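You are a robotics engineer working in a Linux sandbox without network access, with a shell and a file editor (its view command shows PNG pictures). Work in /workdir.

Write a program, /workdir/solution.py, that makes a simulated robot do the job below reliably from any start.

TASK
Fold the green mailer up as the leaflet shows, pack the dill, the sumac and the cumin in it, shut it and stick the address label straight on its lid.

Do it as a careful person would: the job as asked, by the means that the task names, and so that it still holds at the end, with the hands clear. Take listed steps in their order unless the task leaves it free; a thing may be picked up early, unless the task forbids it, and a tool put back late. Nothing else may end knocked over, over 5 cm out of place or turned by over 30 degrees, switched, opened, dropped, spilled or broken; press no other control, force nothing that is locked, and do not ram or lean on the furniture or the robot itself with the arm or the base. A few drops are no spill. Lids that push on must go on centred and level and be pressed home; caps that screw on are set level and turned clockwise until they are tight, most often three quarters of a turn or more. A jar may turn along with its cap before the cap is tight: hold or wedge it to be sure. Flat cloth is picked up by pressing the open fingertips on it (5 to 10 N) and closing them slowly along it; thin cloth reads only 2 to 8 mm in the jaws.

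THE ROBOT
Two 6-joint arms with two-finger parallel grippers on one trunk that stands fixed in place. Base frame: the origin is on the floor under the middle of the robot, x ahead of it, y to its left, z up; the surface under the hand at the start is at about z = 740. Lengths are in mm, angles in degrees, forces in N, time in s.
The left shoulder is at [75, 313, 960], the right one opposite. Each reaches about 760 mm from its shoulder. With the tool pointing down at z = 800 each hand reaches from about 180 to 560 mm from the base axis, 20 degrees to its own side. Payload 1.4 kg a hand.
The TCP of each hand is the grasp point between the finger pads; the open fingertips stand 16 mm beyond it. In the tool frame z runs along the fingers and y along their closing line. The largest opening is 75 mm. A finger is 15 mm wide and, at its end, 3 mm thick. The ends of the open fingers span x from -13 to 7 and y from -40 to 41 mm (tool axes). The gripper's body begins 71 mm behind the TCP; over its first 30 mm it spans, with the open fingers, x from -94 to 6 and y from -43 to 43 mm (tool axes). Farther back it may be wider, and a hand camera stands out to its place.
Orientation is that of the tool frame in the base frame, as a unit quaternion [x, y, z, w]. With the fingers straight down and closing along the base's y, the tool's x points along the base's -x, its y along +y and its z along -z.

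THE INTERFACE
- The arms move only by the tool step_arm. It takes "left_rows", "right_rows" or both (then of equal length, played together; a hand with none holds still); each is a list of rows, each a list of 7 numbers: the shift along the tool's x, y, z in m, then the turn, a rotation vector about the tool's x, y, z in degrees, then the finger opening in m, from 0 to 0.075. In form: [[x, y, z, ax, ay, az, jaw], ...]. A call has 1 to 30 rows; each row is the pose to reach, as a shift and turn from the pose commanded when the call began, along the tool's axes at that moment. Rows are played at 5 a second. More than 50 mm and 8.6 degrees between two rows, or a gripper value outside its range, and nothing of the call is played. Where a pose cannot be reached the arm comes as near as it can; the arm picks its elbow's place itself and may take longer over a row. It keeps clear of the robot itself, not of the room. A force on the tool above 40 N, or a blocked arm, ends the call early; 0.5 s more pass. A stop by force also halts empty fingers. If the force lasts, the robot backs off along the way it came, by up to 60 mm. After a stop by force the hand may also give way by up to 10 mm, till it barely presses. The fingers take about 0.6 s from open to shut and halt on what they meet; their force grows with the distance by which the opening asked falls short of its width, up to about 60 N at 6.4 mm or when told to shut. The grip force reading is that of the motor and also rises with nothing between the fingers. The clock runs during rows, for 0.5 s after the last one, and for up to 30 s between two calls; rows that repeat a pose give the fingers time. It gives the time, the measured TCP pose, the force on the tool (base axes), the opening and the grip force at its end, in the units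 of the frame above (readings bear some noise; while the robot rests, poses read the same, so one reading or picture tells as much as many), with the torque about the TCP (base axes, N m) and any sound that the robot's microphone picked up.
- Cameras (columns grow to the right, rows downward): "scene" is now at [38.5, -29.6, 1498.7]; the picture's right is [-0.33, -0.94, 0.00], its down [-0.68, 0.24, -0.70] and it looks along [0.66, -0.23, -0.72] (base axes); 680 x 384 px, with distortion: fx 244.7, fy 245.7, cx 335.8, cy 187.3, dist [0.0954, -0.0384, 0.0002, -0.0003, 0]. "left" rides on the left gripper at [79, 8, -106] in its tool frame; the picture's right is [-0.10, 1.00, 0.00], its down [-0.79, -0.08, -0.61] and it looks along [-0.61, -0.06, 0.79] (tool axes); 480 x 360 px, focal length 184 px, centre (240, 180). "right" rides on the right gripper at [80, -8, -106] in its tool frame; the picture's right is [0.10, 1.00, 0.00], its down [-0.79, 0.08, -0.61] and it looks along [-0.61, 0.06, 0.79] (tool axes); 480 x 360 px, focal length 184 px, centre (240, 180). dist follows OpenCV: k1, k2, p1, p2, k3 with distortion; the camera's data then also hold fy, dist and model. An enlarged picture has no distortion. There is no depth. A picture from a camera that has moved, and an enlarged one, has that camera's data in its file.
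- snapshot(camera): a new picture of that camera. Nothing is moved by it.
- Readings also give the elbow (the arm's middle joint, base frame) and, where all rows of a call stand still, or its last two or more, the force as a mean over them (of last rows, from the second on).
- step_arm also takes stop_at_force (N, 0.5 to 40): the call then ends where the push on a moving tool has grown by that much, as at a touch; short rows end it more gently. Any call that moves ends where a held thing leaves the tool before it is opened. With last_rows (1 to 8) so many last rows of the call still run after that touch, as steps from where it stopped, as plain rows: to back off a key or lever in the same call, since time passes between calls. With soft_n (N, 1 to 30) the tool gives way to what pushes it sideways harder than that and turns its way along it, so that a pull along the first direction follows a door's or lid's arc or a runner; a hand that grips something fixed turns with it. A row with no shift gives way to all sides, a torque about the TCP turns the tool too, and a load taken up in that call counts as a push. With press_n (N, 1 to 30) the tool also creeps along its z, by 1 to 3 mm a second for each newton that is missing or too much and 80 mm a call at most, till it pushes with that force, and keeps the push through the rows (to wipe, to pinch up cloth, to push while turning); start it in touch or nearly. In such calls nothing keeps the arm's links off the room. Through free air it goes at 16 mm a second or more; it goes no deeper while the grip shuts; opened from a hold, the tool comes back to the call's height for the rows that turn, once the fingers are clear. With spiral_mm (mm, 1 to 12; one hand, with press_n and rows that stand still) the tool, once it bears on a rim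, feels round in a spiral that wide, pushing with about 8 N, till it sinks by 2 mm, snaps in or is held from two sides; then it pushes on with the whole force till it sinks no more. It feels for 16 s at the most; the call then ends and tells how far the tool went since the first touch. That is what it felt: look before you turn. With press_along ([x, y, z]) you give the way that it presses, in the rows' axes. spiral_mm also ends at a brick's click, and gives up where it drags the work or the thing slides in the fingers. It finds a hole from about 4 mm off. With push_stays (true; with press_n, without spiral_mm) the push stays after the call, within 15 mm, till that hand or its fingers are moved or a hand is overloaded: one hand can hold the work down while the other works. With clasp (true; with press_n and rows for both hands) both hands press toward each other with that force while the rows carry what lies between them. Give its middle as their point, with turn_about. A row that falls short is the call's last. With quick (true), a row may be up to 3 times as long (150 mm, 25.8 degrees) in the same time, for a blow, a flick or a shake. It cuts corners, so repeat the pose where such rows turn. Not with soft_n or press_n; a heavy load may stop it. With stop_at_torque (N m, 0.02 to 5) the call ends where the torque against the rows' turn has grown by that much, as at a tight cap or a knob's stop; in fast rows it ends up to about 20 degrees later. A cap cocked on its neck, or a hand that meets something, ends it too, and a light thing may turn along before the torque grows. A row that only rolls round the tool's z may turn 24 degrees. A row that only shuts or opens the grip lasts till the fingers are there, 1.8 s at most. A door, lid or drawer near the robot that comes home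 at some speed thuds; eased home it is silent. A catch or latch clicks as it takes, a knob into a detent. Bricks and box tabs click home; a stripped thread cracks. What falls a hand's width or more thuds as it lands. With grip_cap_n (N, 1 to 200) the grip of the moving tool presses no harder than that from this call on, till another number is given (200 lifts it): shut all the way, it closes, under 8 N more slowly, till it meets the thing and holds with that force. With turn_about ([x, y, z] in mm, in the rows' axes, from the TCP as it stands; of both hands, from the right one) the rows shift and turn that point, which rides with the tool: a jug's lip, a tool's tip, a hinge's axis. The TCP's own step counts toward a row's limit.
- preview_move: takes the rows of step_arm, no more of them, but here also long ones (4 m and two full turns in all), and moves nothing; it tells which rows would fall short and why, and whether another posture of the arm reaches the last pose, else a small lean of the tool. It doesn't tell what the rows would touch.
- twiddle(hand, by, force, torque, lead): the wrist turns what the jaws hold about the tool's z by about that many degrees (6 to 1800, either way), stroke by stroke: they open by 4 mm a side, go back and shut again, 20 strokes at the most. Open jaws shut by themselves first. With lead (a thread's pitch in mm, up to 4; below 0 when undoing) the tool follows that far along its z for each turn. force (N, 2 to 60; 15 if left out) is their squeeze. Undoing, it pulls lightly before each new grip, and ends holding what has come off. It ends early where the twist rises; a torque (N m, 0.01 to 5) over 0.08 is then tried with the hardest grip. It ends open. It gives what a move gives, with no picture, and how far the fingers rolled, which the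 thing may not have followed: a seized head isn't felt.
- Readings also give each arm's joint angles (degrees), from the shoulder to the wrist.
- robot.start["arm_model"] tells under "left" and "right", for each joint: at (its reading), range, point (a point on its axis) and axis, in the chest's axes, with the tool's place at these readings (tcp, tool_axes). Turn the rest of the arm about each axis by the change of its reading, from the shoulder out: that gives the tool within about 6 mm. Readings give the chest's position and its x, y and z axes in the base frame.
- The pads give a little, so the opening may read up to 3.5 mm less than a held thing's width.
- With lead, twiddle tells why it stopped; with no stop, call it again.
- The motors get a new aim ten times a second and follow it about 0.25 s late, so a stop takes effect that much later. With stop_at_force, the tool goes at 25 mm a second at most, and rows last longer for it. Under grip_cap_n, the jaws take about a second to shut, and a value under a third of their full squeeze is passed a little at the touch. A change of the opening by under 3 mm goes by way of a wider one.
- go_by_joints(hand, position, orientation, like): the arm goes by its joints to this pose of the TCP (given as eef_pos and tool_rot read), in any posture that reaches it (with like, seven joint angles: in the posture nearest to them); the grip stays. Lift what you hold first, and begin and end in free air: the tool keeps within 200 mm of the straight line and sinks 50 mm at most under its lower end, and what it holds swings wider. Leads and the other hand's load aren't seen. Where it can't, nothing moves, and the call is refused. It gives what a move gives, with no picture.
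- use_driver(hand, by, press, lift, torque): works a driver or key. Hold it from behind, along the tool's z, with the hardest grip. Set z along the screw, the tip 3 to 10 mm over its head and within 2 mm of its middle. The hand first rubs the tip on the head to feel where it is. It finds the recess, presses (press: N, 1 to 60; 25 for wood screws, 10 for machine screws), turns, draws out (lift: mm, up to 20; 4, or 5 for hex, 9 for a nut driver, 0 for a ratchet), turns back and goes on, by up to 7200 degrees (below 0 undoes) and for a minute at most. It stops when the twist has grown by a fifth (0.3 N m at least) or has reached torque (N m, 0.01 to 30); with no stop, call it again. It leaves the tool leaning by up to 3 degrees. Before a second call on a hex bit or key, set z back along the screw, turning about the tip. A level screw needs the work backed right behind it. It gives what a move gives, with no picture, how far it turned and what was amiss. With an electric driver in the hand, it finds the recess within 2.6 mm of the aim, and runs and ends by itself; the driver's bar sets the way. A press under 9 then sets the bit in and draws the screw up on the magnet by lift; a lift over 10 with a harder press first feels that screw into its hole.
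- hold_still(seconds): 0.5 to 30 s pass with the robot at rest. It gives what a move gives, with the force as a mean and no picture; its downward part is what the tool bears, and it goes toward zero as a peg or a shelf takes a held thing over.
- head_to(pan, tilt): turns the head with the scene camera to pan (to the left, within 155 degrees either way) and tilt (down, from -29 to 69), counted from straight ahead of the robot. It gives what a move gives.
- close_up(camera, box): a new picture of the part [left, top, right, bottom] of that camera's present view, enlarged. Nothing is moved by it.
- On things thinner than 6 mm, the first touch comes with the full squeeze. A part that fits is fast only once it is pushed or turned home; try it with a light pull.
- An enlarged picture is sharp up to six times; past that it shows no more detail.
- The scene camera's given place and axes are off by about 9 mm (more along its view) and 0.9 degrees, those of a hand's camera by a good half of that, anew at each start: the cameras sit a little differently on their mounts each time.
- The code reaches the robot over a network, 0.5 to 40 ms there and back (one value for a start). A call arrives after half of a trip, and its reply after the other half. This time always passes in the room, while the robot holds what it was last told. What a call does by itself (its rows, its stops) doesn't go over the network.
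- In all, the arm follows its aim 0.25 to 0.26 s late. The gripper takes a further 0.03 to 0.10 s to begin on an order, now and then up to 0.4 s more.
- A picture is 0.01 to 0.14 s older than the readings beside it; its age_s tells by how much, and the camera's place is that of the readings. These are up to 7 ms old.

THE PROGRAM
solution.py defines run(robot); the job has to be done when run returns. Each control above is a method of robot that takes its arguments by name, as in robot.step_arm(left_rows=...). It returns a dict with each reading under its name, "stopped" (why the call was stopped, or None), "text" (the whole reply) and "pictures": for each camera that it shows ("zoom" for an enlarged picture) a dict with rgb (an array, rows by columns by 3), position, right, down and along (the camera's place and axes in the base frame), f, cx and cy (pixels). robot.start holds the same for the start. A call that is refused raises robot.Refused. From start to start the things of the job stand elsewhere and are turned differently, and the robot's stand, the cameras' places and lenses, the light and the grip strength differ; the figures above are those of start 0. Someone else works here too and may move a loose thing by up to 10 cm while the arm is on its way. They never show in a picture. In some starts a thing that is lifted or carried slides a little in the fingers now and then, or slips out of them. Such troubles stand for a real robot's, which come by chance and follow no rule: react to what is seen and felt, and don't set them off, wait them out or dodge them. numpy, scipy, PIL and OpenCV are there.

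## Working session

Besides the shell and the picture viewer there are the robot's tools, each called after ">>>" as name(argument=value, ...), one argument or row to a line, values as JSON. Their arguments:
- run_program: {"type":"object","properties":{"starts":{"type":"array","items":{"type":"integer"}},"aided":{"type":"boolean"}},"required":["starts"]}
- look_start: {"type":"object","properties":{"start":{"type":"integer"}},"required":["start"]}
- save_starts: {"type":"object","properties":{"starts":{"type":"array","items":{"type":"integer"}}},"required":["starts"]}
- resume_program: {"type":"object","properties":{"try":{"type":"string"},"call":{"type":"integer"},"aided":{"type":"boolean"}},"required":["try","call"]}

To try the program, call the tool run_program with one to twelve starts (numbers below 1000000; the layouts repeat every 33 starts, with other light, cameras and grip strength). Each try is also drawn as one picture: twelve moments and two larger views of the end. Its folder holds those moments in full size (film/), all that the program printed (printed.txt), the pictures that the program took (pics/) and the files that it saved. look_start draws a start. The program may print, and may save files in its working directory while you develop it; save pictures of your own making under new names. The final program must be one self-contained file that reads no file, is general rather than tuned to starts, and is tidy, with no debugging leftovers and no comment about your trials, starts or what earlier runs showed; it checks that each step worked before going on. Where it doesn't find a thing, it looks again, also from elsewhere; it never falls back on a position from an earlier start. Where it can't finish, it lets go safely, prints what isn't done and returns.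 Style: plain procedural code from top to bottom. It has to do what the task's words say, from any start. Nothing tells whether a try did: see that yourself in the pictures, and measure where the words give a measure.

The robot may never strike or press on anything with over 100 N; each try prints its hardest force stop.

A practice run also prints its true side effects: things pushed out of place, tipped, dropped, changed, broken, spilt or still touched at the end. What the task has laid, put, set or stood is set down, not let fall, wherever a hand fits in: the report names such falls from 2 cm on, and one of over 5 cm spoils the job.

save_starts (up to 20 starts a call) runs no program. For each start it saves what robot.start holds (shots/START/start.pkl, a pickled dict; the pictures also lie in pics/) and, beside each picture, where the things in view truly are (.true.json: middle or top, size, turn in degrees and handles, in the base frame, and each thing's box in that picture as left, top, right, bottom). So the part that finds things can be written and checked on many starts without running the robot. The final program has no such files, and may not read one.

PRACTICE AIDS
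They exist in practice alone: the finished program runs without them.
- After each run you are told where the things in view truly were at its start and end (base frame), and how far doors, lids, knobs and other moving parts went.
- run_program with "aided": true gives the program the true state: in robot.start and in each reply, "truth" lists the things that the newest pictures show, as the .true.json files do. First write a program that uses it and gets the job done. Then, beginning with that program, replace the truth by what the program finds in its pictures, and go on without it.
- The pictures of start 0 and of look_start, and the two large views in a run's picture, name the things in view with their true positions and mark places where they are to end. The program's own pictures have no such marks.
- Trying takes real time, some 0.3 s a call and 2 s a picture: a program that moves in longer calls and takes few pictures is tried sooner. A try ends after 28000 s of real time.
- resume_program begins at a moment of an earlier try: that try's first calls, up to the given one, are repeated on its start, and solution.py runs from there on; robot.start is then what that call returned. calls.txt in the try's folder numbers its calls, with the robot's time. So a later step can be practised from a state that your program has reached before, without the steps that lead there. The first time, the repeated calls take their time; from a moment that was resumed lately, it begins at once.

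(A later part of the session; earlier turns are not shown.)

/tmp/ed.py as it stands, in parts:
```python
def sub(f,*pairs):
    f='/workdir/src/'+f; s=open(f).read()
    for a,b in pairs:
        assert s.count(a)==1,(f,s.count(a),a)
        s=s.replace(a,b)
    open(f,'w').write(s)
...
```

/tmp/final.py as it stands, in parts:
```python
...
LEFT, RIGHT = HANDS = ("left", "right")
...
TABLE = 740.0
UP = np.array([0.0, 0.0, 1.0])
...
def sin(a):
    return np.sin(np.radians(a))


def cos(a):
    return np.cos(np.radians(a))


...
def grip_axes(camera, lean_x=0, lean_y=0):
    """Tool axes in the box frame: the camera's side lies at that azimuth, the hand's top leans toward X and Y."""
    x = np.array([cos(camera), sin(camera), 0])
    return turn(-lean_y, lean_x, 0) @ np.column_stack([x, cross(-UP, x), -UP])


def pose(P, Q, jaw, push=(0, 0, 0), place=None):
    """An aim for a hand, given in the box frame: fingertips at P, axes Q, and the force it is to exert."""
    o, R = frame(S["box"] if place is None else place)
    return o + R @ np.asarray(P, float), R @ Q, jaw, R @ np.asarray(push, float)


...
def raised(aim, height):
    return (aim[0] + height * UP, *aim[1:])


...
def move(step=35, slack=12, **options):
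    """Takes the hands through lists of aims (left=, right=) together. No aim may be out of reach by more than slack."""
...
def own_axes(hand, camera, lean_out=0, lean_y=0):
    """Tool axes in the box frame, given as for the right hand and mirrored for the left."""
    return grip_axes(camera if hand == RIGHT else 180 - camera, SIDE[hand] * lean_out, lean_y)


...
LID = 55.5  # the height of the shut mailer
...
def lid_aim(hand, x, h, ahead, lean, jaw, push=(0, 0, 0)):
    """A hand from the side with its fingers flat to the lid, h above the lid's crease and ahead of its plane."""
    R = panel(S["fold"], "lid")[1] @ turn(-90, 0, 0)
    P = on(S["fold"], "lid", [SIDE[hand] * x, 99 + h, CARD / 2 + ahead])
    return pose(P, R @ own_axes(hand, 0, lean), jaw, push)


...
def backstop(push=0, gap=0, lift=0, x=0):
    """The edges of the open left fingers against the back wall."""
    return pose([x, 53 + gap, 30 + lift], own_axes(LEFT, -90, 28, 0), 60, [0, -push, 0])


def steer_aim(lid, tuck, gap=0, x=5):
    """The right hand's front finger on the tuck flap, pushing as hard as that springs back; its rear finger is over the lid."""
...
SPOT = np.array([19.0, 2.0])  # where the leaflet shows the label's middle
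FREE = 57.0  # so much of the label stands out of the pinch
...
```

```bash
cd /workdir; sed -n 1157,1661p solution.py
```

```text
# ---------------------------------------------------------------- folding

LID = 55.5  # the height of the shut mailer
STOP = 136  # the creases of the walls go no farther


def fingertip(P, Q, push=(0, 0, 0), place=None, jaw=0):
    """An aim that puts the lowest corner of the fingertips, were they shut, at the height of P."""
    corners = np.array([(x, y, 0) for x in (-7, 5) for y in (-3, 3)]) @ Q.T
    return pose(np.asarray(P, float) - corners[:, 2].min() * UP, Q, jaw, push, place)


def drag(goal):
    """Slides the mailer over the table with both hands' fingertips pressed on its side flaps."""
    held, none, down = S["box"], np.zeros(3), -10 * UP
    behind = np.clip(max(edge_at(held[1]) - held[0], edge_at(goal[1]) - goal[0]) + 38, 0, 30)

    def aim(hand, place, gap=0, push=none):
        P = to_world([SIDE[hand] * 122, behind, 0], place)
        Q = own_axes(hand, 0, 12, -np.clip((P[0] - 390) / 8, 0, 22))
        return fingertip([0, 0, CARD + gap], Q, SQUARE.T @ push, [P[0], P[1], -90])

    approach(**{hand: [aim(hand, held, gap) for gap in (107, 12)] for hand in HANDS})
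    move(step=6, **{hand: [aim(hand, held), aim(hand, held, 0, down)] for hand in HANDS})
    for _ in range(4):
        error, path = goal - S["box"], {}
        if (np.abs(error) < [3, 10, 2]).all():
            break
        for hand in HANDS:
            way = aim(hand, held + error)[0] - aim(hand, held)[0]
            pull = 2.5 * way / max(np.linalg.norm(way), 12)
            path[hand] = [aim(hand, held + error * t, 0, down + pull) for t in (0, 0.33, 0.67, 1, 1)]
        move(step=10, **path)
        held, S["box"] = held + error, goal
        locate()
    feet = {hand: np.r_[where(hand)[0][:2], S["aim"][hand][0][2]] for hand in HANDS}
    move(step=25, **{hand: [(feet[hand] + z * UP, S["aim"][hand][1], 0, push) for z, push in ((0, down), (4, none), (60, none))]
                     for hand in HANDS})
    locate()
    if (np.abs(goal - S["box"]) > [12, 25, 6]).any():
        raise Trouble("the mailer did not slide to its place")


def edge_at(y):
    return S["edge"][0] + S["edge"][1] * y


def lane(x, left, right):
    """The y for the mailer's middle at x that leaves it so much room to the board and, if it can, to the feeder."""
    board = to_world(rectangle(260, 120, 30)[0], S["board"])
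    feeder = to_world(rectangle(120, 122, 30)[0] + [0, 47, 0], S["feeder"])
    most = (board[:, 1] - np.interp(np.abs(board[:, 0] - x - 10), [60, 75, 230, 240], [left, 140, 140, 0])).min()
    widths = [right, np.clip(right - 55, 150, 240), 150, 140]
    least = (feeder[:, 1] + np.interp(np.abs(feeder[:, 0] - x - 15), [85, 170, 205, 260], widths)).max()
    return min(max(most, min(most + 30, least - 30)), max(least, 15), 145)


def berth(x, left, right):
    """A square place for the mailer, at x or as much farther as the table's edge asks."""
    x = max(x, edge_at(S["box"][1]) + 63)
    return np.array([x, lane(x, left, right), -90])


def square_blank():
    """Lays the blank square to the robot, with its front wall over the table's edge."""
    x = max(min(edge_at(0) + 68, 345), edge_at(0) + 30)
    y = lane(x, 215, 222)
    goal = np.array([x + edge_at(y) - edge_at(0), y, -90 - np.degrees(S["edge"][1])])
    drag(goal)


def lever_aim(angle, loaded, x=-52):
    """The left hand's slanted finger under the tuck flap, with the back wall at that angle."""
    fold = {"back": angle, "lid": loaded * np.interp(angle, [0, 25, 100], [0, 11, 6])}
    P = on(fold, "tuck", [x, 200, -5 - 18 * max(0, cos(angle + 14))])
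    for lean in range(0, 31, 3):
        aim = pose(P, grip_axes(-90, -55, -lean), 0, 1.5 * loaded * panel(fold, "tuck")[1][:, 2])
        q = reach(LEFT, aim)
        if q is not None and q[2] > 42 and q[3] < 83:
            break
    return aim


def lever_lid(start, peak, seconds=4):
    """Bends the back wall to peak by the tuck flap, lets it spring back and draws the finger out."""
    move(step=18, left=[lever_aim(angle, 1) for angle in np.linspace(start, peak, 9)])
    wait(seconds)
    low = 0.66 * (peak - 18) - 10
    move(step=25, left=[lever_aim(angle, 0) for angle in np.linspace(peak, low, 6)] + [lever_aim(low, 0, -150)])


def flap_pin(z, push=0):
    """Both right fingertips over the right side flap, well behind the table's edge."""
    y = np.clip(edge_at(S["box"][1]) - S["box"][0] + 52, -5, 28)
    return pose([176, y, CARD + z], grip_axes(-90, 0, np.interp(S["box"][0], [270, 290], [3, 0])), 20, -push * UP)


def pin_base(hand, spot, Q, push):
    """Comes down on a spot of the base, lays the mailer flat if it is tipped back, and holds it so."""
    tilt = S["fold"]["base"]
    path = [fingertip(on({"base": angle}, "base", spot) + gap * UP, Q) for angle, gap in ((tilt, 55), (tilt, 18), (tilt / 2, 0), (0, 0))]
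    move(**{hand: path[:2]})
    move(step=5, **{hand: path[2:] + [fingertip(spot, Q, -push * UP)]})
    S["fold"]["base"] = 0


def tip_up():
    """Lays the blank at the table's edge, tips it over that edge and gets a finger under the tuck flap."""
    square_blank()
    edge = edge_at(S["box"][1]) - S["box"][0]
    spot, press = np.array([25, max(edge - 22, -91), CARD]), grip_axes(0, 5, 18 if S["box"][0] < 330 else 0)
    beside = lever_aim(16, 0, -150)
    approach(right=[fingertip(spot + z * UP, press) for z in (60, 10)], left=[raised(beside, 70), beside])
    trim(RIGHT)
    move(step=2.5, right=[fingertip(spot, press), fingertip(spot + [0, 1, -0.38 * (edge - spot[1])], press)])
    move(step=25, left=[lever_aim(16, 0)])
    move(step=5, right=[fingertip(spot + 14 * UP, press)])


def raise_lid():
    """Lifts the back wall by the tuck flap, while the right hand holds the base down."""
    back, flat = S["fold"]["back"], S["fold"]["back"] < 24
    if flat:
        tip_up()
    spot = np.array([80, max(edge_at(S["box"][1]) - S["box"][0] + 40, -22), CARD])
    pin = grip_axes(0, np.interp(spot[1], [-22, 15], [41, 34]), -np.interp(S["box"][0], [275, 340], [3, 12]) - 0.35 * (spot[1] + 22))
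    if not flat:
        travel(right=[fingertip(spot + 110 * UP, pin)])
    pin_base(RIGHT, spot, pin, 21)
    locate({"back": 10} if flat else {})
    if not flat:
        beside = lever_aim(back - 10, 0, -150)
        travel(left=[raised(beside, 60), beside])
        move(step=25, left=[lever_aim(back - 10, 0)])
    lever_lid(max(20, back - 5), 96 if back < 35 else 104)
    move(step=20, right=[fingertip(spot + d, pin) for d in ([0, 0, 0], [20, -10, 60], [110, -20, 110])])
    locate({"back": 51, "base": 0})
    need("back", 44)


def move_back():
    drag(berth(min(372, edge_at(0) + 140), 215, 222))


def set_straight():
    """Slides the mailer back to its place if it has been pushed far off it."""
    place = berth(372, 215, 222)
    if (np.abs(place - S["box"]) > [35, 35, 12]).any():
        drag(place)


def need_card(hand):
    if not 1.2 < opening(hand) < 11:
        raise Trouble(f"the {hand} hand missed the card")


def wall_grip(x, tilt, angle, jaw, lean, push=(0, 0, 0), out=0):
    """A hand on the front wall, which stands at angle to the table while the base is tipped back by tilt."""
    crease = np.array([x, 46.5 - 93 * cos(tilt), CARD / 2 + 93 * sin(tilt)])
    Q = turn(90 - angle, 0, 0) @ grip_axes(0 if lean > 0 else 180, lean)
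    return pose(crease + 24 * np.array([0, -cos(angle), sin(angle)]) - out * Q[:, 2], Q, jaw, push)


def raise_front():
    """Presses the lid down, which lifts the front wall off the table, takes that wall and folds it up."""
    if S["fold"]["front"] > 35:
        return
    tilt, press = S["fold"]["back"], own_axes(LEFT, -20, 20, -15)
    lid = [fingertip(on({"back": angle}, "lid", [-25, 128, CARD + gap]), press)
           for angle, gap in ((tilt, 60), (tilt, 14), *((a, 1) for a in np.linspace(tilt, 0, 5)))]
    approach(left=lid[:2], right=[pose([120, -70, 190], grip_axes(0, 10, -20), 70)])
    move(step=10, left=lid[2:] + [fingertip([-25, 128, CARD], press, -5 * UP)])
    start = max(tilt, 56)
    grip = wall_grip(40, tilt, tilt, 70, 5)[0], wall_grip(40, tilt, start, 70, 5)[1], 70, np.zeros(3)
    travel(right=[(grip[0] - 55 * grip[1][:, 2], *grip[1:])])
    move(step=15, right=[grip])
    move(right=[changed(RIGHT, jaw=jaw) for jaw in (50, 30, 15, 0, 0)])
    need_card(RIGHT)
    move(step=25, left=[fingertip([-25, 128, CARD], press), fingertip([-60, 120, 60], press), fingertip([-190, 60, 110], press)])
    move(step=10, right=[wall_grip(40, tilt * (1 - t), start + (80 - start) * t, 0, 5, -5 * t * UP) for t in np.linspace(0.1, 1, 6)])
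    S["fold"].update(base=0, front=80)
    slide(RIGHT, berth(372, 215, 222), 5)
    move(right=[wall_grip(40, 0, angle, 0, 5, -9 * UP) for angle in (85, 95, 105, 110)])
    wait(3)
    move(right=[wall_grip(40, 0, angle, 0, 5, -4 * UP) for angle in (100, 85, 75)])
    move(right=[wall_grip(40, 0, 75, jaw, 5) for jaw in (30, 60)] + [wall_grip(40, 0, 75, 60, 5, out=45)])
    locate({"front": 60, "base": 0})
    need("front", 35)


def touching(P, normal, Q, push=0):
    """An aim that brings the shut fingertips against a panel at its point P and pushes along the normal."""
    corners = np.array([(x, y, 0) for x in (-7, 5) for y in (-3, 3)]) @ Q.T
    return pose(P - (corners @ normal).max() * normal, Q, 0, push * normal)


def crease_front():
    """The left hand pins the base while the right lays the front wall far over it."""
    set_straight()
    spot, pin, Q = np.array([-35, 16, CARD]), own_axes(LEFT, -90, 30, -8), own_axes(RIGHT, 0, 30, -8)

    def aim(angle, push, gap=0):
        fold = {"front": angle}
        return touching(on(fold, "front", [30, -87, -gap]), panel(fold, "front")[1][:, 2], Q, push)

    travel(left=[fingertip(spot + 100 * UP, pin)], right=[raised(aim(70, 0, 22), 90)])
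    pin_base(LEFT, spot, pin, 19)
    locate()
    start, peak = min(S["fold"]["front"] - 3, 57), STOP + 6
    travel(right=[raised(aim(start, 0, 22), 60), aim(start, 0, 22)])
    move(step=10, right=[aim(a, np.interp(a, [start, 110], [0, 5.5])) for a in np.linspace(start, peak, 10)])
    wait(4)
    move(step=15, right=[aim(a, 0) for a in np.linspace(peak, 80, 5)] + [aim(80, 0, 10)])
    move(step=25, left=[fingertip(spot + d, pin) for d in ([0, 0, 0], [0, 0, 65], [-150, -20, 110])],
         right=[changed(RIGHT, d) for d in ([0, 0, 0], [20, 0, 70], [120, 20, 90])])
    locate({"front": 78, "base": 0})
    need("front", 70)


def crease_back():
    """The right hand holds the right flap down while the left lays the lid far over the base."""
    set_straight()
    start = S["fold"]["back"] - 10
    beside = lever_aim(start, 0, -150)
    approach(right=[flap_pin(107), flap_pin(14)], left=[raised(beside, 30), beside])
    move(step=6, right=[flap_pin(0), flap_pin(0, 21)])
    move(step=25, left=[lever_aim(start, 0)])
    lever_lid(start + 5, STOP + 5, 8)
    move(step=35, right=[flap_pin(0), flap_pin(60), pose([185, -50, 110], grip_axes(-90), 20)],
         left=[pose([-190, y, z], own_axes(LEFT, camera, lean, -12), 0) for y, z, camera, lean in ((95, 145, -90, 42), (35, 135, -80, 35), (-50, 110, -60, 20))])
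    locate({"back": 79})
    need("back", 71)


def front_grip(hand, angle, jaw, x=60, z=26, push=0):
    """A hand astride the front wall, which stands at angle."""
    return pose([SIDE[hand] * x, -46.5 - z * cos(angle), z], own_axes(hand, 0, 28, angle - 90), jaw, -push * UP)


def hold_front(hand, angle, x=60, z=26):
    """Takes the front wall and presses the mailer on the table with it."""
    approach(**{hand: [front_grip(hand, angle, 45, x + 25, 100), front_grip(hand, angle, 45, x + 12, 62)]})
    move(step=15, **{hand: [front_grip(hand, angle, 45, x, z)]})
    trim(hand)
    move(**{hand: [front_grip(hand, angle, jaw, x, z) for jaw in (25, 10, 0, 0)] + [front_grip(hand, angle, 0, x, z, 10)]})
    need_card(hand)
    locate()


def let_go(hand):
    move(**{hand: [changed(hand, push=(0, 0, 0))] + [changed(hand, jaw=jaw, push=(0, 0, 0)) for jaw in (20, 40, 40)]})
    move(step=25, **{hand: [changed(hand, [SIDE[hand] * x, 0, z]) for x, z in ((15, 50), (80, 80))]})


# How the pushing hand is held (camera, lean outward, lean to the lid) as an ear turns from -10 to 150 degrees.
EAR_TOOL = {"back": [(-90, 42, -1), (-92, 41, -24), (-95, 41, -31), (-92, 45, -37), (-35, 26, -36), (25, 30, -23)],
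            "front": [(10, 22, -12), (10, 28, -14), (0, 32, -14), (0, 36, -8), (0, 35, 0), (0, 33, 0)]}


def ear_aim(hand, wall, angle, push=0, gap=0):
    name = f"{hand} {wall} ear"
    fold = {wall: S["fold"][wall], name: angle}
    tool = [np.interp(angle, np.linspace(-10, 150, 6), column) for column in np.transpose(EAR_TOOL[wall])]
    out, y = (118, 62) if wall == "back" else (np.interp(angle, [10, 50, 100, 140], [118, 126, 126, 120]), -60)
    P = on(fold, name, [SIDE[hand] * out, y, -gap])
    return touching(P, panel(fold, name)[1][:, 2], own_axes(hand, *tool), push)


def fold_ear(hand, wall):
    name = f"{hand} {wall} ear"
    start, peak = S["fold"][name], 158 if wall == "back" else 150
    if start > 75:
        return
    ways = (55, 22, 95), (7, 30, 40), (0, 20, 0)
    travel(**{hand: [shifted_aim(ear_aim(hand, wall, start, gap=gap), [SIDE[hand] * x, 0, z]) for x, gap, z in ways]})
    trim(hand)
    move(step=10, **{hand: [ear_aim(hand, wall, a, 1.5 if wall == "back" else 2.3) for a in np.linspace(start, 86, 6)]})
    move(step=10, **{hand: [ear_aim(hand, wall, a, 1.5) for a in np.linspace(86, peak, 6)[1:]]})
    wait(3)
    move(step=20, **{hand: [ear_aim(hand, wall, a) for a in np.linspace(peak, 70, 4)]})
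    move(step=30, **{hand: [changed(hand, [SIDE[hand] * x, 0, z]) for x, z in ((30, 10), (70, 80))]})
    locate({name: 87})
    need(name, 75)


def carried(hand, place, lift=0, push=0):
    """The aim of the hand that holds the mailer, with the mailer at another place."""
    tip, R = S["aim"][hand][:2]
    return pose(to_box(tip) + lift * UP, frame(S["box"])[1].T @ R, 0, -push * UP, place)


def slide(hand, place, push, lift=0):
    """Takes the mailer to a place with the hand that holds it, if it isn't near it yet."""
    if (np.abs(place - S["box"]) > [20, 10, 4]).any():
        ways = (S["box"], 0, 0), (S["box"], lift, 0), (place, lift, 0), (place, 0, 0), (place, 0, push)
        move(step=12, **{hand: [carried(hand, *way) for way in ways]})
        S["box"] = place
        locate()


def left_ears():
    hold_front(RIGHT, 80)
    slide(RIGHT, berth(375, 215, 222), 10)
    for wall in ("back", "front"):
        fold_ear(LEFT, wall)
    let_go(RIGHT)
    locate()


def right_ears():
    """Folds the right ears in. The left hand goes on holding the front wall."""
    hold_front(LEFT, 80)
    slide(LEFT, berth(380, 212, 295), 10, 25)
    for wall in ("back", "front"):
        fold_ear(RIGHT, wall)


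def end_grip(hand, jaw, y, z, lean=33, push=0):
    """A hand astride the mailer's end."""
    return pose([SIDE[hand] * 89.5, y, z], own_axes(hand, -90, 0, -lean), jaw, -push * UP)


def hold_ears():
    """Takes both ears of the right end in one pinch and draws them down, which stands both walls upright."""
    hand = RIGHT
    move(left=[front_grip(LEFT, 89, 0, push=10)])
    travel(right=[end_grip(hand, 40, -25, 100), end_grip(hand, 40, 8, 55)])
    locate({"front": 88})
    move(step=15, right=[end_grip(hand, 40, 23, 28)])
    trim(hand)
    move(right=[end_grip(hand, jaw, 23, 28) for jaw in (20, 8, 0, 0, 0)], grip_cap_n=5)
    move(step=4, right=[end_grip(hand, 0, 19, 16)])
    wait(2)
    for _ in range(3):
        move(step=6, right=[changed(hand, jaw=34, push=(0, 0, 0)), end_grip(hand, 34, 10, 18, 30), end_grip(hand, 34, 5, 13, 30)])
        trim(hand)
        move(right=[end_grip(hand, jaw, 5, 13, 30) for jaw in (15, 5, 0, 0, 0)])
        push = np.clip(S["reply"]["right_grip_force"] - 3, 0, 16)
        with suppress(Trouble):
            move(step=3, stop_at_force=27, right=[end_grip(hand, 0, 3, 6, push=push / 2), end_grip(hand, 0, 3, 5, push=push)])
        locate({"back": 87})
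        if S["fold"]["back"] > 83.5:
            break
    move(right=[end_grip(hand, jaw, 3, 6, push=4) for jaw in (0, 0)], grip_cap_n=200)
    need_card(hand)
    let_go(LEFT)
    locate({"back": 89})
    need("back", 76)


def side_aim(hand, P, lean, jaw, push=(0, 0)):
    """The hand at a side wall with the tip of its upper finger at P, which is given as (outward, up)."""
    Q = own_axes(hand, -90, lean, -np.interp(lean, [25, 37, 50], [32, 26, 11]))
    across = Q[:, 1] * np.sign(Q[0, 1]) * SIDE[hand]
    y = np.interp(lean, [25, 45], [-5, -12])
    return pose([SIDE[hand] * P[0], y, P[1]] + across * jaw / 2, Q, jaw, [SIDE[hand] * push[0], 0, push[1]])


def flap_aim(hand, angle, load):
    """The upper finger under the straight side flap, which stands at angle."""
    radius = np.interp(angle, [12, 40], [96, 76])
    P = np.array([93, 1.4]) + radius * np.array([cos(angle), sin(angle)]) + 4 * np.array([sin(angle), -cos(angle)])
    P[1] = max(P[1], 6)
    return side_aim(hand, P, 50, np.interp(angle, [20, 75], [0, 56]), load * np.array([-sin(angle), cos(angle)]))


def roll_aim(hand, roll, load):
    """The upper finger on the inner wall, rolled over by that angle, and the lower one beside the outer wall."""
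    knots = [0, 30, 60, 90, 120, 150]
    out, lean, jaw = (np.interp(roll, knots, v) for v in ([189, 189, 189, 190, 195, 202], [50, 50, 46, 37, 21, 6], [56, 62, 67, 61, 52, 37]))
    fold = {"right outer": 90, "right top": min(roll, 90), "right inner": max(roll - 90, 0)}
    P = on(fold, "right inner", [out, 0, -np.interp(roll, [0, 40], [2, 0])])[::2]
    return side_aim(hand, P, lean, jaw, load * np.array([-max(cos(roll), 0), -sin(roll)]))


def raise_side(hand, place):
    """The other hand lifts the mailer and takes it to place, while this one gets under the side flap and raises it."""
    holder, height = other(hand), 70
    tip, R = carried(holder, place)[:2]
    move(step=20, **{holder: [carried(holder, S["box"]), carried(holder, S["box"], 20), carried(holder, place, height + 3)]})
    S["box"] = place
    tilt = turn(*to_world([0, -3 * SIDE[holder], 0]) - to_world([0, 0, 0]))
    travel(**{hand: [raised(side_aim(hand, P, lean, 0), height) for P, lean in (((215, 60), 40), ((228, 15), 50), ((228, -14), 50))]})
    move(step=15, **{hand: [raised(flap_aim(hand, 0, 0), height - 20)]})
    move(step=10, **{holder: [(tip + height * UP, tilt @ R, 0, np.zeros(3))], hand: [raised(flap_aim(hand, 12, 1.5), height)]})
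    steps = list(zip(np.linspace(20, 90, 8), height * np.array([1, 1, 0.8, 0.6, 0.4, 0.2, 0.05, 0])))
    move(step=12, **{hand: [raised(flap_aim(hand, a, 1.5), z) for a, z in steps],
                     holder: [(tip + z * UP, tilt @ R, 0, -4 * UP * (z == 0)) for a, z in steps]})
    need_card(holder)
    locate(side_angles(hand, 88, 5, 5))
    need(f"{hand} outer", 65)


def pinch_side(hand, jaw, clicks):
    """Pinches the side's walls together at their foot, where the tab can't wedge, and draws the tab down into its slot."""
    move(step=4, **{hand: [side_aim(hand, (62, 11), 5, 36)]})
    trim(hand, 2)
    move(step=1.5, **{hand: [side_aim(hand, (84.5, 10), 0, jaw)] * 3})
    if opening(hand) < 14:
        felt = to_box(where(hand)[0])[0] - SIDE[hand] * 89.3
        S["box"] = np.r_[to_world([np.clip(felt, -6, 6), 0, 0])[:2], S["box"][2]]
    for z, push in ((6, 4), (5, 12)):
        if S["clicks"] == clicks and opening(hand) < 14:
            move(step=2, **{hand: [side_aim(hand, (84.5, z), 0, jaw, (0, -push))]})
    move(**{hand: [changed(hand, jaw=jaw, push=(0, 0, 0)) for jaw in (14, 20, 30)]})


def press_side(hand):
    """Presses on the side's top, which drives the tab home."""
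    move(step=12, **{hand: [side_aim(hand, (74, z), 0, 30) for z in (14, 72)]})
    move(**{hand: [side_aim(hand, (88.5, 70), 0, 0)] * 3})
    trim(hand)
    move(step=3, **{hand: [side_aim(hand, (88.5, 59), 0, 0), side_aim(hand, (88.5, 58), 0, 0, (0, -15))]})
    wait(1)
    move(step=10, **{hand: [side_aim(hand, (88.5, 59), 0, 0), side_aim(hand, (88.5, 72), 0, 0)]})


def leave_end(hand):
    """Opens the fingers and lifts them off the mailer's end."""
    wide = 30 if opening(hand) < 40 else 70
    move(**{hand: [changed(hand, jaw=max(jaw, opening(hand)), push=(0, 0, 0)) for jaw in (10, 20, wide, wide)]})
    move(step=25, **{hand: [end_grip(hand, wide, -25, 70), pose([SIDE[hand] * 130, -25, 100], own_axes(hand, -90, 0, -33), wide)]})


def roll_in(hand):
    """Rolls a side in over the ears. If it has sprung out before, the lower finger first stands its outer wall upright."""
    def aim(gap, z, lean, jaw, push=(0, 0)):
        return side_aim(hand, (94 + gap - jaw * cos(lean), z + jaw * sin(lean)), lean, jaw, push)

    if hand in S["rolled"]:
        travel(**{hand: [side_aim(hand, (120, 115), 40, 70), aim(62, 60, 48, 70)]})
        move(step=12, **{hand: [aim(55, 30, 48, 70)]})
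        trim(hand, 2)
        move(step=6, **{hand: [aim(25, 34, 48, 70, (-1, 0)), aim(0, 41, 48, 66, (-3, 0)), aim(0, 34, 36, 48, (-3.5, 0))]})
        move(step=4, **{hand: [aim(0, 30, 26, 42, (-2.5, -2)), aim(0, 22, 18, 40, (-2, -2)), aim(1, 9, 6, 34)]})
    else:
        S["rolled"].add(hand)
        S["fold"].update(side_angles(hand, *SPRUNG))
        rolls = [roll_aim(hand, roll, np.interp(roll, [100, 150], [3.2, 0])) for roll in range(0, 151, 10)]
        move(step=6, **{hand: [roll_aim(hand, 0, 1.5)] + rolls})


def roll_side(hand, place):
    """Raises a side flap, rolls it in and locks it."""
    holder, clicks = other(hand), S["clicks"]
    level = carried(holder, place, 0, 4)
    if hand in S["rolled"]:
        slide(holder, place, 4)
        level = S["aim"][holder]
    else:
        raise_side(hand, place)
    for jaw in (9.3, 8.8, 8.3):
        try:
            roll_in(hand)
            move(**{holder: [level]})
            if opening(hand) > 44:
                raise Trouble("the inner wall stands edgeways in the jaws")
            pinch_side(hand, jaw, clicks)
            if S["clicks"] == clicks:
                press_side(hand)
        except Trouble as trouble:
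            print(f"Trouble in rolling the {hand} side: {trouble}.")
        leave_end(hand)
        if S["clicks"] > clicks:
            break
        need_card(holder)
        travel(**{hand: [side_aim(hand, (120, 115), 40, 70)]})
        locate()
    else:
        need(f"{hand} outer", 80)
        print(f"The {hand} side stays rolled in, but no click was heard.")
    S["fold"].update(side_angles(hand, *ROLLED), **{f"{hand} {wall} ear": 89.4 for wall in ("front", "back")})
    S["locked"].add(hand)


def left_side():
    if LEFT in S["locked"]:
        return
    if is_parked(LEFT):
        right_ears()
    hold_ears()
    roll_side(LEFT, S["box"])


def right_side():
    """The left hand takes over the mailer by its finished end, and the right hand rolls the other side in."""
    if RIGHT in S["locked"]:
        return
    locate()
    travel(left=[end_grip(LEFT, 30, -28, 85), end_grip(LEFT, 30, -26, 68)])
    trim(LEFT)
    move(step=8, left=[end_grip(LEFT, 30, -4, 14)])
    trim(LEFT)
    move(left=[end_grip(LEFT, jaw, -4, 14) for jaw in (20, 10, 0, 0)])
    if not is_parked(RIGHT):
        leave_end(RIGHT)
    locate()
    roll_side(RIGHT, berth(395, 140, 318))
    travel(right=[parked(RIGHT)])
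    slide(LEFT, berth(400, 140, 150), 0)
    leave_end(LEFT)
    travel(left=[parked(LEFT)])
    locate()
```

```bash
cd /workdir; sed -n 1662,2019p solution.py; awk 'length>135 {print NR": "$0}' solution.py
```

```text
# ---------------------------------------------------------------- packing

def tin_aim(P, heading, lean, jaw, lift=0, tilt=(0, 0, 0)):
    """The left hand on a tin that stands on the point P. It leans toward the heading, and tilts the tin with it."""
    R = turn(0, 0, heading) @ turn(*tilt)
    slant = np.linalg.norm(tilt)
    middle = P + (21 * sin(slant) + 11 * cos(slant) + lift) * UP
    return middle + R @ [(20 - lean) / 6, 0, (lean - 20) / 12 - 6], R @ grip_axes(0, lean), jaw, np.zeros(3)


def to_shoulder(P):
    """How far and at what heading the left shoulder lies from the point P."""
    way = (S["model"][LEFT]["point"][0] - P)[:2]
    return np.linalg.norm(way), np.degrees(np.arctan2(way[1], way[0]))


def tin_approach(name):
    """The most upright way to take a tin: the heading toward which the hand leans, and its lean. None if it is too far."""
    P, others = S["tins"][name], [Q for key, Q in S["tins"].items() if key != name]
    if in_mailer(P):
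        return S["box"][2] + 180, 20
    for lean in range(20, 51, 5):
        for heading in to_shoulder(P)[1] + np.array([-30, -15, 0, 15]):
            aim = tin_aim(P, heading, lean, 64)
            camera, q = aim[0] + aim[1] @ [88, 0, -134], reach(LEFT, aim)
            if q is not None and q[2] > 40 and all(np.linalg.norm(camera - Q) > 62 for Q in others):
                return heading, lean
    return None


def nearer(P):
    """A point from P toward the left shoulder, at which the hand is free to turn."""
    far, heading = to_shoulder(P)
    return P + max(far - 530, 0) * np.array([cos(heading), sin(heading), 0])


def sight_tin(name):
    """Finds a tin anew with the camera of the left hand, which is over it."""
    P = S["tins"][name]
    trim(LEFT)
    seen, share = see_tin(hand_view(LEFT)[0], name, P, 40)
    if share > 0.3 and np.linalg.norm(seen - P) < (15 if in_mailer(P) else 32):
        S["tins"][name] = seen
    elif not in_mailer(P):
        raise Trouble(f"the {name} is not where it was seen")


def fetch(name):
    """Draws a tin that stands too far off toward the robot, with the shut fingers over its far rim."""
    far, heading = to_shoulder(S["tins"][name])
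    toward, R = np.array([cos(heading), sin(heading), 0]), turn(0, 0, heading) @ grip_axes(-90, 63)

    def aim(way, gap=0, push=0, pull=0):
        return S["tins"][name] + way * toward + (TIN + 3 + gap) * UP, R, 0, push * (pull * toward - UP)

    swing(LEFT, aim(14, 90))
    move(step=20, left=[aim(9, 30)])
    sight_tin(name)
    start = next((way for way in range(-30, 0, 3) if reach(LEFT, aim(way - 5)) is not None), 0)
    move(step=10, left=[aim(start, 16)])
    move(step=4, left=[aim(start), aim(start, 0, 7)])
    for way in np.arange(12, max(far - 625, 30) + 11, 12):
        if where(LEFT)[0][2] < aim(0, -14)[0][2]:
            break
        move(step=6, left=[aim(start + way, 0, 7, 0.3)])
    move(step=8, left=[changed(LEFT, [0, 0, z], push=(0, 0, 0)) for z in (0, 30)])
    swing(LEFT, parked(LEFT))
    S["tins"][name] = find_tin(name, S["tins"][name] + way * toward)


def over_mailer(x, y, lift, lean, jaw=0):
    return tin_aim(to_world([x, y, CARD]), S["box"][2] + 180, lean, jaw, lift, (-8, min(0, 26 - lean), 0))


def at_tin(P, way, jaw, lift=0):
    return over_mailer(*to_box(P)[:2], lift, way[1], jaw) if in_mailer(P) else tin_aim(P, *way, jaw, lift)


def holds_tin():
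    move(left=[changed(LEFT, jaw=0)] * 2)
    return 18 < opening(LEFT) < 48


def take_tin(name):
    """Grips a tin, after drawing it nearer if need be. Gives the tin's foot, and the hand's heading and lean."""
    for _ in range(5):
        P, way = S["tins"][name], tin_approach(name)
        if in_mailer(P):
            travel(left=[over_mailer(-170, -45, 90, 20, 58), over_mailer(to_box(P)[0], -20, 75, 20, 58), at_tin(P, way, 58, 55)])
        elif way:
            travel(left=[tin_aim(nearer(P), *way, 66, 90), tin_aim(P, *way, 66, 60), tin_aim(P, *way, 66, 32)])
        if way:
            sight_tin(name)
        P, way, jaw = S["tins"][name], tin_approach(name), S["aim"][LEFT][2]
        if way:
            move(step=12, left=[at_tin(P, way, jaw, 30), at_tin(P, way, jaw)])
            move(left=[at_tin(P, way, jaw) for jaw in (50, 42, 34)])
            if not holds_tin():
                raise Trouble(f"the hand missed the {name}")
            return P, *way
        fetch(name)
    raise Trouble(f"the {name} is out of reach")


def pack_tin(name, slot):
    """Sets a tin down at that X in the mailer. If the way there is barred, it goes back where it stood."""
    P, heading, lean = take_tin(name)
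    grip = S["aim"][LEFT]
    slot += max(0, to_shoulder(P)[0] - 520) / 13  # a tin taken at arm's length sits deeper in the jaws
    way_in = [raised(grip, 38), tin_aim(nearer(P), heading, lean, 0, 38)]
    way_in += [over_mailer(x, y, lift, lean) for x, y, lift in ((-200, -45, 44), (-150, -45, 70), (slot, -20, 70))]
    try:
        S["carrying"] = True
        move(step=30, left=([raised(grip, 30)] if in_mailer(P) else way_in) + [over_mailer(slot, 3, 35 if in_mailer(P) else 56, lean)])
        trim(LEFT)
        move(step=14, left=[over_mailer(slot, 3, 8, lean)])
        move(step=3, left=[over_mailer(slot, 3, 0, lean)])
    except Trouble:
        S["carrying"] = False
        if holds_tin():
            move(step=25, left=[raised(S["aim"][LEFT], 60), raised(grip, 90), raised(grip, 10), grip])
        raise
    S["carrying"] = False
    move(left=[over_mailer(slot, 3, 0, lean, jaw) for jaw in (38, 45, 52, 52)])
    move(step=30, left=[over_mailer(x, y, lift, lean, 52) for x, y, lift in ((slot, -2, 60), (slot, -20, 72), (-170, -45, 90))])
    locate()
    S["tins"][name] = find_tin(name, to_world([slot, 3, CARD]))
    S["packed"].add(name)


def in_slot(name, slot):
    return name in S["packed"] and (np.abs(to_box(S["tins"][name])[:2] - [slot, 3]) < [10, 19]).all()


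def pack():
    """Packs the tins in a row, from right to left. One that has to be drawn nearer first comes last."""
    S["tins"] = {name: find_tin(name, P) for name, P in S["tins"].items()}
    S.setdefault("order", sorted(TINS, key=lambda name: tin_approach(name) is None))
    for name, slot in zip(S["order"], (48, 0, -48)):
        if not in_slot(name, slot):
            pack_tin(name, slot)
        if not in_slot(name, slot):
            raise Trouble(f"the {name} is not in its place in the mailer")


# ---------------------------------------------------------------- shutting

def lid_aim(hand, x, h, ahead, lean, jaw, push=(0, 0, 0)):
    """A hand from the side with its fingers flat to the lid, h above the lid's crease and ahead of its plane."""
    R = panel(S["fold"], "lid")[1] @ turn(-90, 0, 0)
    P = on(S["fold"], "lid", [SIDE[hand] * x, 99 + h, CARD / 2 + ahead])
    return pose(P, R @ own_axes(hand, 0, lean), jaw, push)


def beside(hand):
    return pose([SIDE[hand] * 180, -20, 115], own_axes(hand, -15, 35, -5), 40)


def tuck_aim(angle, push=0, gap=0, x=-15):
    fold, Q = dict(S["fold"], tuck=angle), own_axes(RIGHT, 0, 24, np.interp(angle, [0, 40, 80, 126], [-10, 4, 0, -12]))
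    flex = np.interp(angle, [0, 12, 55, 85], [0, 8, 7, 0])
    return touching(on(fold, "tuck", [x, 226, -gap]) - [0, flex, 0], panel(fold, "tuck")[1][:, 2], Q, push)


def bend(hand, aim_at, reached, peak, push, braced):
    """Pushes a flap round its crease bit by bit, as hard as it takes, and gives the angle that it got to.

    A braced other hand pushes back as hard.
    """
    holder, angles, steer, stuck = other(hand), np.arange(0, peak + 30, 2), np.zeros(3), 0
    held = S["aim"][holder]
    p0, R0 = held[:2]
    path = np.array([aim_at(angle)[0] for angle in angles])
    for _ in range(20):
        p, R = where(holder)
        goal = min(reached + np.interp(reached, [20, 60], [14, 22]), peak + 6)
        aim = aim_at(goal)
        load = aim_at(reached - np.interp(reached, [20, 60], [8, -6]), push * np.interp(reached, [35, 75], [1, 0.45]))[3] + steer
        paths = {hand: [(p + R @ R0.T @ (aim[0] - p0), *aim[1:3], load)] * 2}
        if braced:
            paths[holder] = [(*held[:3], held[3] - load * [1, 1, 0])]
        move(step=8, **paths)
        p, R = where(holder)
        errors = path - p0 - R0 @ R.T @ (where(hand)[0] - p)
        k = np.linalg.norm(errors, axis=1).argmin()
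        reached, stuck = angles[k], stuck + 1 if angles[k] < reached + 3 and push > 7 else 0
        if reached >= peak - 2 or stuck > 3:
            break
        push = np.clip(push + 0.1 * (goal - reached - 3), 0, 12)
        steer = np.clip(0.8 * steer + 0.15 * errors[k], -3, 3) * braced
    return reached


def fold_tuck():
    """The left hand holds the lid by its edge while the right bends the tuck flap over."""
    approach(left=[lid_aim(LEFT, 170, 70, 19, 60, 75), lid_aim(LEFT, 145, 56, 19, 66, 75)])
    move(step=20, left=[lid_aim(LEFT, 64, 32, 19, 68, 75)])
    move(step=6, left=[lid_aim(LEFT, 64, 32, 0, 68, 34)])
    trim(LEFT)
    move(left=[lid_aim(LEFT, 64, 32, 0, 68, jaw) for jaw in (20, 8, 0, 0)])
    need_card(LEFT)
    locate()
    rest, start = dict(S["fold"]), max(S["fold"]["tuck"] - 4, 0)
    S["fold"].update(back=90, lid=10)
    held = lid_aim(LEFT, 64, 32, 0, 68, 0, -4 * UP)
    move(step=45, left=[held], right=[tuck_aim(start, gap=18, x=150)])
    move(step=25, right=[tuck_aim(start, gap=18), tuck_aim(start, gap=12)])
    trim(RIGHT)
    peak = bend(RIGHT, tuck_aim, start, 126, 6, True)
    wait(2)
    low = 0.55 * peak - 9
    move(step=15, right=[tuck_aim(a) for a in np.linspace(peak, low, 4)] + [tuck_aim(low, gap=15)], left=[held])
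    S["fold"] = rest
    move(step=30, right=[changed(RIGHT, d) for d in ([60, -10, 40], [170, -40, 0])], left=[held, lid_aim(LEFT, 64, 32, 0, 68, 0)])
    move(step=30, left=[changed(LEFT, jaw=40), changed(LEFT, [-85, 0, 25], jaw=40), beside(LEFT)])
    locate({"tuck": low + 10})
    need("tuck", 60)


def wing_aim(hand, angle, push=0, gap=0):
    """The front finger on the outside of a wing that stands at angle, the rear finger behind the lid."""
    x = 81.7 + 32 * cos(angle) + (1.4 + gap) * sin(angle) + np.interp(angle, [0, 60, 120, 150], [0, 3.5, 3.5, 0])
    front = 32 * sin(angle) - (1.4 + gap) * cos(angle) + np.interp(angle, [0, 15, 50, 80, 100], [-3, 7, 7, 0, 0])
    jaw = front + np.interp(angle, [100, 125], [9, 1.4]) if angle > 100 else 41
    load = push * np.array([-SIDE[hand] * sin(angle), -max(cos(angle), 0), 0])
    return lid_aim(hand, x, np.interp(angle, [60, 130], [46, 38]), front - jaw / 2, np.interp(angle, [0, 60, 130], [52, 58, 69]), jaw, load)


def fold_wing(hand):
    """The other hand holds the front wall while this one bends its side's wing in and pinches it flat to the lid."""
    holder, name, peak = other(hand), f"{hand} wing", 148
    start = max(S["fold"][name] - 5, 0)
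    hold_front(holder, 91, 25, 33)
    slide(holder, berth(400, 140, 312 if hand == RIGHT else 150), 10)
    behind, held = wing_aim(hand, start, gap=14), S["box"] - where(holder)[0] * [1, 1, 0]
    travel(**{hand: [lid_aim(hand, 185, 70, 50, 48, 41), shifted_aim(behind, [SIDE[hand] * 45, 0, 12]), behind]})
    trim(hand)
    bend(hand, lambda angle, push=0: wing_aim(hand, angle, push), start, 72, 3, False)
    for part in np.split(np.linspace(76, peak, 9), 3):
        S["box"] = held + where(holder)[0] * [1, 1, 0]
        move(step=8, **{hand: [wing_aim(hand, a, np.interp(a, [100, 140], [1.5, 1])) for a in part]})
    wait(3)
    move(step=20, **{hand: [wing_aim(hand, a) for a in (120, 95, 75)]})
    move(step=30, **{hand: [changed(hand, [SIDE[hand] * 55, 0, 30]), beside(hand)]})
    let_go(holder)
    locate({name: 86}, {name: 55})
    need(name, 75)


def right_wing():
    fold_wing(RIGHT)


def left_wing():
    fold_wing(LEFT)


def ridge_aim(angle, load=1, gap=0):
    """The flat of the right fingers on the lid's top edge, with the lid at that angle from upright."""
    P = on({"back": 90, "lid": angle}, "lid", [10, 188, CARD / 2]) + [-25, np.interp(angle, [10, 40], [-5.5, -3]), 2 + gap]
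    down = np.interp(angle, [12, 20, 30, 40, 50, 65], [10, 9, 7, 5, 3.5, 2.5])
    return fingertip(P, own_axes(RIGHT, -90, 58, 0), load * np.array([0, -np.interp(angle, [10, 25], [1.5, 0]), -down]))


def lid_angle():
    """How far the lid's top edge leans forward, from the top of an upright back wall."""
    _, y, z = on(S["fold"], "lid", [0, 188, CARD / 2]) - on({"back": 90}, "lid", [0, 99, CARD / 2])
    return np.degrees(np.arctan2(-y, z))


def lower_lid():
    """Bends the lid down by its top edge, so that it stays half shut."""
    start, peak = lid_angle(), 78
    approach(right=[raised(beside(RIGHT), 60), ridge_aim(start, 0, 55)])
    move(step=15, right=[ridge_aim(start, 0, 14)])
    trim(RIGHT)
    move(step=4, right=[ridge_aim(start, 0), ridge_aim(start, 0.5), ridge_aim(start)])
    for part in np.split(np.linspace(start, peak, 14), [3, 6]):
        if where(RIGHT)[0][2] < S["aim"][RIGHT][0][2] - 16:
            raise Trouble("the fingers slipped off the lid's edge")
        move(step=6, right=[ridge_aim(a) for a in part])
    wait(3)
    move(step=12, right=[ridge_aim(a, 0) for a in (peak, 60, 40)] + [ridge_aim(40, 0, 15)])
    travel(right=[changed(RIGHT, [120, -30, 10])])
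    locate({"lid": 44, "tuck": S["fold"]["tuck"]})
    need("lid", 35)


def backstop(push=0, gap=0, lift=0, x=0):
    """The edges of the open left fingers against the back wall."""
    return pose([x, 53 + gap, 30 + lift], own_axes(LEFT, -90, 28, 0), 60, [0, -push, 0])


def steer_aim(lid, tuck, gap=0, x=5):
    """The right hand's front finger on the tuck flap, pushing as hard as that springs back; its rear finger is over the lid."""
    fold, jaw = {"back": 90, "lid": lid, "tuck": tuck}, 44
    P = on(fold, "tuck", [x, 188 + np.interp(lid, [52, 70], [33, 27]), -gap])
    normal, Q = panel(fold, "tuck")[1][:, 2], own_axes(RIGHT, 0, 50, -25)
    push = 0.075 * (tuck - S["fold"]["tuck"]) * normal + np.interp(lid, [52, 70], [0, 2.5]) * panel(fold, "lid")[1][:, 2]
    tip, R = touching(P, normal, Q)[:2]
    return tip + (jaw / 2 + 3) * frame(S["box"])[1] @ [0, cos(25), sin(25)], R, jaw, frame(S["box"])[1] @ push


def home_aim(lid, lean, jaw, push, gap=0):
    """The rear right finger on the middle of the lid, with the front finger opened away from the tuck flap."""
    P = on({"back": 90, "lid": lid}, "lid", [5, 146, 0]) + (gap - 0.4 * push) * UP
    return fingertip(P - (jaw / 2 + 1) * np.array([0, cos(lean), sin(lean)]), own_axes(RIGHT, 0, 50, -lean), -push * UP, jaw=jaw)


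def check_shut():
    """Makes sure that no wing stands out beside the lid, and that the tuck flap doesn't hide the front wall's top edge."""
    cam = zoom_on_mailer(S["fold"])
    look = card_look(cam)
    for hand in HANDS:
        green = sample(look, project(cam, to_world([(SIDE[hand] * x, y, LID) for x in (108, 114) for y in (-14, -7, 0)])))[:, 0].mean()
        if green > 0.7:
            raise Trouble(f"the {hand} wing is outside")
    owner, P, uv, normal, coloured = visible_edges(cam, S["box"], S["fold"])
    rim = (owner == NAMES.index("front")) & (P[:, 2] > TABLE + 45) & (np.abs(to_box(P)[:, 0]) < 75)
    votes = find_edges(look, uv, normal, coloured, 5)[1][rim]
    if (votes > 0).sum() <= max(3, (votes < 0).sum()):
        raise Trouble("the tuck flap is not behind the front wall")


def shut():
    """With the left hand behind the mailer, the right pushes the tuck flap in behind the front wall and the lid home."""
    with suppress(Trouble):
        need("lid", 85)
        check_shut()
        return
    lid, tuck = min(lid_angle(), 60), S["fold"]["tuck"]
    approach(left=[backstop(0, -40, 80, -190), backstop(0, 18, 30, -150), backstop(0, 14, 12)], right=[steer_aim(lid, tuck, 22, 60), steer_aim(lid, tuck, 12)])
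    move(step=8, left=[backstop(0, 2)])
    trim(LEFT)
    trim(RIGHT)
    more, half, away = {hand: np.zeros(3) for hand in HANDS}, np.clip(51, lid + 2, lid + 9), frame(S["box"])[1][:, 1]
    way = [(half, t) for t in np.linspace(tuck + 10, 116, 5)] + [(max(a, half), t) for a, t in ((52, 118), (58, 118), (64, 118), (71, 116))]
    for lid_goal, tuck_goal in way:
        aims = {RIGHT: steer_aim(lid_goal, tuck_goal)}
        aims[LEFT] = backstop(max(0, aims[RIGHT][3] @ away - 0.7))
        move(step=5, **{hand: [(*aim[:3], aim[3] + more[hand])] * 2 for hand, aim in aims.items()})
        for hand, aim in aims.items():
            more[hand] = np.clip(more[hand] + 0.17 * (aim[0] - where(hand)[0]), -3, 3)
    move(step=2.5, left=[backstop(0, 1)], right=[home_aim(*way) for way in ((68, 17, 52, 4), (73, 9, 60, 6))])
    move(step=4, left=[backstop(0, 3)], right=[home_aim(84, 3, 60, 9)])
    move(step=25, left=[backstop(0, 14, 12), backstop(0, 18, 30, -150), backstop(0, -40, 80, -190)])
    move(step=4, right=[home_aim(91, 0, 60, 12)])
    wait(5)
    if where(RIGHT)[0][2] > TABLE + LID + 9:
        raise Trouble("the lid did not go all the way down")
    move(step=20, right=[home_aim(91, 0, 60, 0), home_aim(91, 0, 60, 0, 40), beside(RIGHT)])
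    wait(2)
    S["fold"].update(back=91, lid=91, tuck=88)
    locate()
    need("lid", 75)
    check_shut()


1257:     path = [fingertip(on({"base": angle}, "base", spot) + gap * UP, Q) for angle, gap in ((tilt, 55), (tilt, 18), (tilt / 2, 0), (0, 0))]
1386:          left=[pose([-190, y, z], own_axes(LEFT, camera, lean, -12), 0) for y, z, camera, lean in ((95, 145, -90, 42), (35, 135, -80, 35), (-50, 110, -60, 20))])
1526:     out, lean, jaw = (np.interp(roll, knots, v) for v in ([189, 189, 189, 190, 195, 202], [50, 50, 46, 37, 21, 6], [56, 62, 67, 61, 52, 37]))
1887:     return lid_aim(hand, x, np.interp(angle, [60, 130], [46, 38]), front - jaw / 2, np.interp(angle, [0, 60, 130], [52, 58, 69]), jaw, load)
1993:     approach(left=[backstop(0, -40, 80, -190), backstop(0, 18, 30, -150), backstop(0, 14, 12)], right=[steer_aim(lid, tuck, 22, 60), steer_aim(lid, tuck, 12)])
1998:     way = [(half, t) for t in np.linspace(tuck + 10, 116, 5)] + [(max(a, half), t) for a, t in ((52, 118), (58, 118), (64, 118), (71, 116))]
2090:     return pose([SPOT[0] + x, SPOT[1] + 35 + y, LID + gap] + Q @ [0, -FREE * cos(slope) - out, FREE * sin(slope)], Q @ grip_axes(camera, 0, -lean), jaw)
2149:     travel(right=[pose([side, -50, LID + z], grip_axes(camera, 0, -slant), 7) for side, z, slant in ((22, 35, lean - 12), (100, 65, 22))])
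2167:         dabs = [(dy, gap, push) for dy in np.linspace(31, -31, 10) * way for gap, push in ((7, 0), (0, 0), (0, 6), (0, 6), (0, 0), (7, 0))]
2211:             move(step=20, slack=150, grip_cap_n=200, **{hand: [(P, R, jaw, np.zeros(3)) for P in ways[:2 if tip[2] > TABLE + 200 else 4]]})
```

```bash
cd /workdir; cp solution.py /tmp/before.py; python3 - <<'EOF'
exec(open('dev/ed.py').read())
import re
s=open('src/p5_fold.py').read()
s=s.replace('beside = lever_aim','ready = lever_aim').replace('raised(beside, 70), beside]','raised(ready, 70), ready]').replace('raised(beside, 60), beside]','raised(ready, 60), ready]').replace('raised(beside, 30), beside]','raised(ready, 30), ready]')
open('src/p5_fold.py','w').write(s)
sub('p5_fold.py',
('''spot) + gap * UP, Q) for angle, gap in ((tilt, 55)''','''spot) + gap * UP, Q)
            for angle, gap in ((tilt, 55)'''),
('''own_axes(LEFT, camera, lean, -12), 0) for y, z, camera''','''own_axes(LEFT, camera, lean, -12), 0)
               for y, z, camera'''),
('''    out, lean, jaw = (np.interp(roll, knots, v) for v in ([189, 189, 189, 190, 195, 202], [50, 50, 46, 37, 21, 6], [56, 62, 67, 61, 52, 37]))
''','''    out = np.interp(roll, knots, [189, 189, 189, 190, 195, 202])
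    lean = np.interp(roll, knots, [50, 50, 46, 37, 21, 6])
    jaw = np.interp(roll, knots, [56, 62, 67, 61, 52, 37])
'''))
sub('p6_pack.py',
('''    return lid_aim(hand, x, np.interp(angle, [60, 130], [46, 38]), front - jaw / 2, np.interp(angle, [0, 60, 130], [52, 58, 69]), jaw, load)
''','''    height, lean = np.interp(angle, [60, 130], [46, 38]), np.interp(angle, [0, 60, 130], [52, 58, 69])
    return lid_aim(hand, x, height, front - jaw / 2, lean, jaw, load)
'''),
('''backstop(0, 14, 12)], right=[steer_aim(lid, tuck, 22, 60)''','''backstop(0, 14, 12)],
             right=[steer_aim(lid, tuck, 22, 60)'''),
('''np.linspace(tuck + 10, 116, 5)] + [(max(a, half), t)''','''np.linspace(tuck + 10, 116, 5)]
    way += [(max(a, half), t)'''))
sub('p7_label.py',
('''    return pose([SPOT[0] + x, SPOT[1] + 35 + y, LID + gap] + Q @ [0, -FREE * cos(slope) - out, FREE * sin(slope)], Q @ grip_axes(camera, 0, -lean), jaw)
''','''    far_end = np.array([SPOT[0] + x, SPOT[1] + 35 + y, LID + gap])
    return pose(far_end + Q @ [0, -FREE * cos(slope) - out, FREE * sin(slope)], Q @ grip_axes(camera, 0, -lean), jaw)
'''),
('''grip_axes(camera, 0, -slant), 7) for side''','''grip_axes(camera, 0, -slant), 7)
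                  for side'''),
('''np.linspace(31, -31, 10) * way for gap''','''np.linspace(31, -31, 10) * way
                for gap'''))
sub('p8_run.py',
('''            move(step=20, slack=150, grip_cap_n=200, **{hand: [(P, R, jaw, np.zeros(3)) for P in ways[:2 if tip[2] > TABLE + 200 else 4]]})
''','''            path = [(P, R, jaw, np.zeros(3)) for P in ways[:2 if tip[2] > TABLE + 200 else 4]]
            move(step=20, slack=150, grip_cap_n=200, **{hand: path})
'''))
EOF
python3 dev/build.py all; timeout 250 dev/mk.sh a 11; cat /tmp/ma.txt | tail -12; python3 dev/final.py; diff /tmp/before.py solution.py | grep -c '^>' ; grep -n "beside\b" solution.py | grep -v "beside(" ; python3 -m py_compile solution.py && rm -rf backup/src078 && cp -r src backup/src078 && cp solution.py backup/final078.py
```

```text
START 11
call 29 raise_lid OBST 9 cam feeder row 0/26
Trouble in lower_lid: the fingers slipped off the lid's edge.
Not done: lowering the lid, shutting the lid, putting the label on, pressing the label down.
calls 224 clock 525
unused top: []
2255 lines; longest 135 ; over 140: 0
27
465:def best_match(mask, polygon, yaws, border, scale=4, beside=None):
468:    A border around it should be empty, and so should the polygon beside it.
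470:    polygons = [polygon, polygon if beside is None else beside]
1526:    """The upper finger on the inner wall, rolled over by that angle, and the lower one beside the outer wall."""
1977:    """Makes sure that no wing stands out beside the lid, and that the tuck flap doesn't hide the front wall's top edge."""
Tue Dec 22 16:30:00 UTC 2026
```

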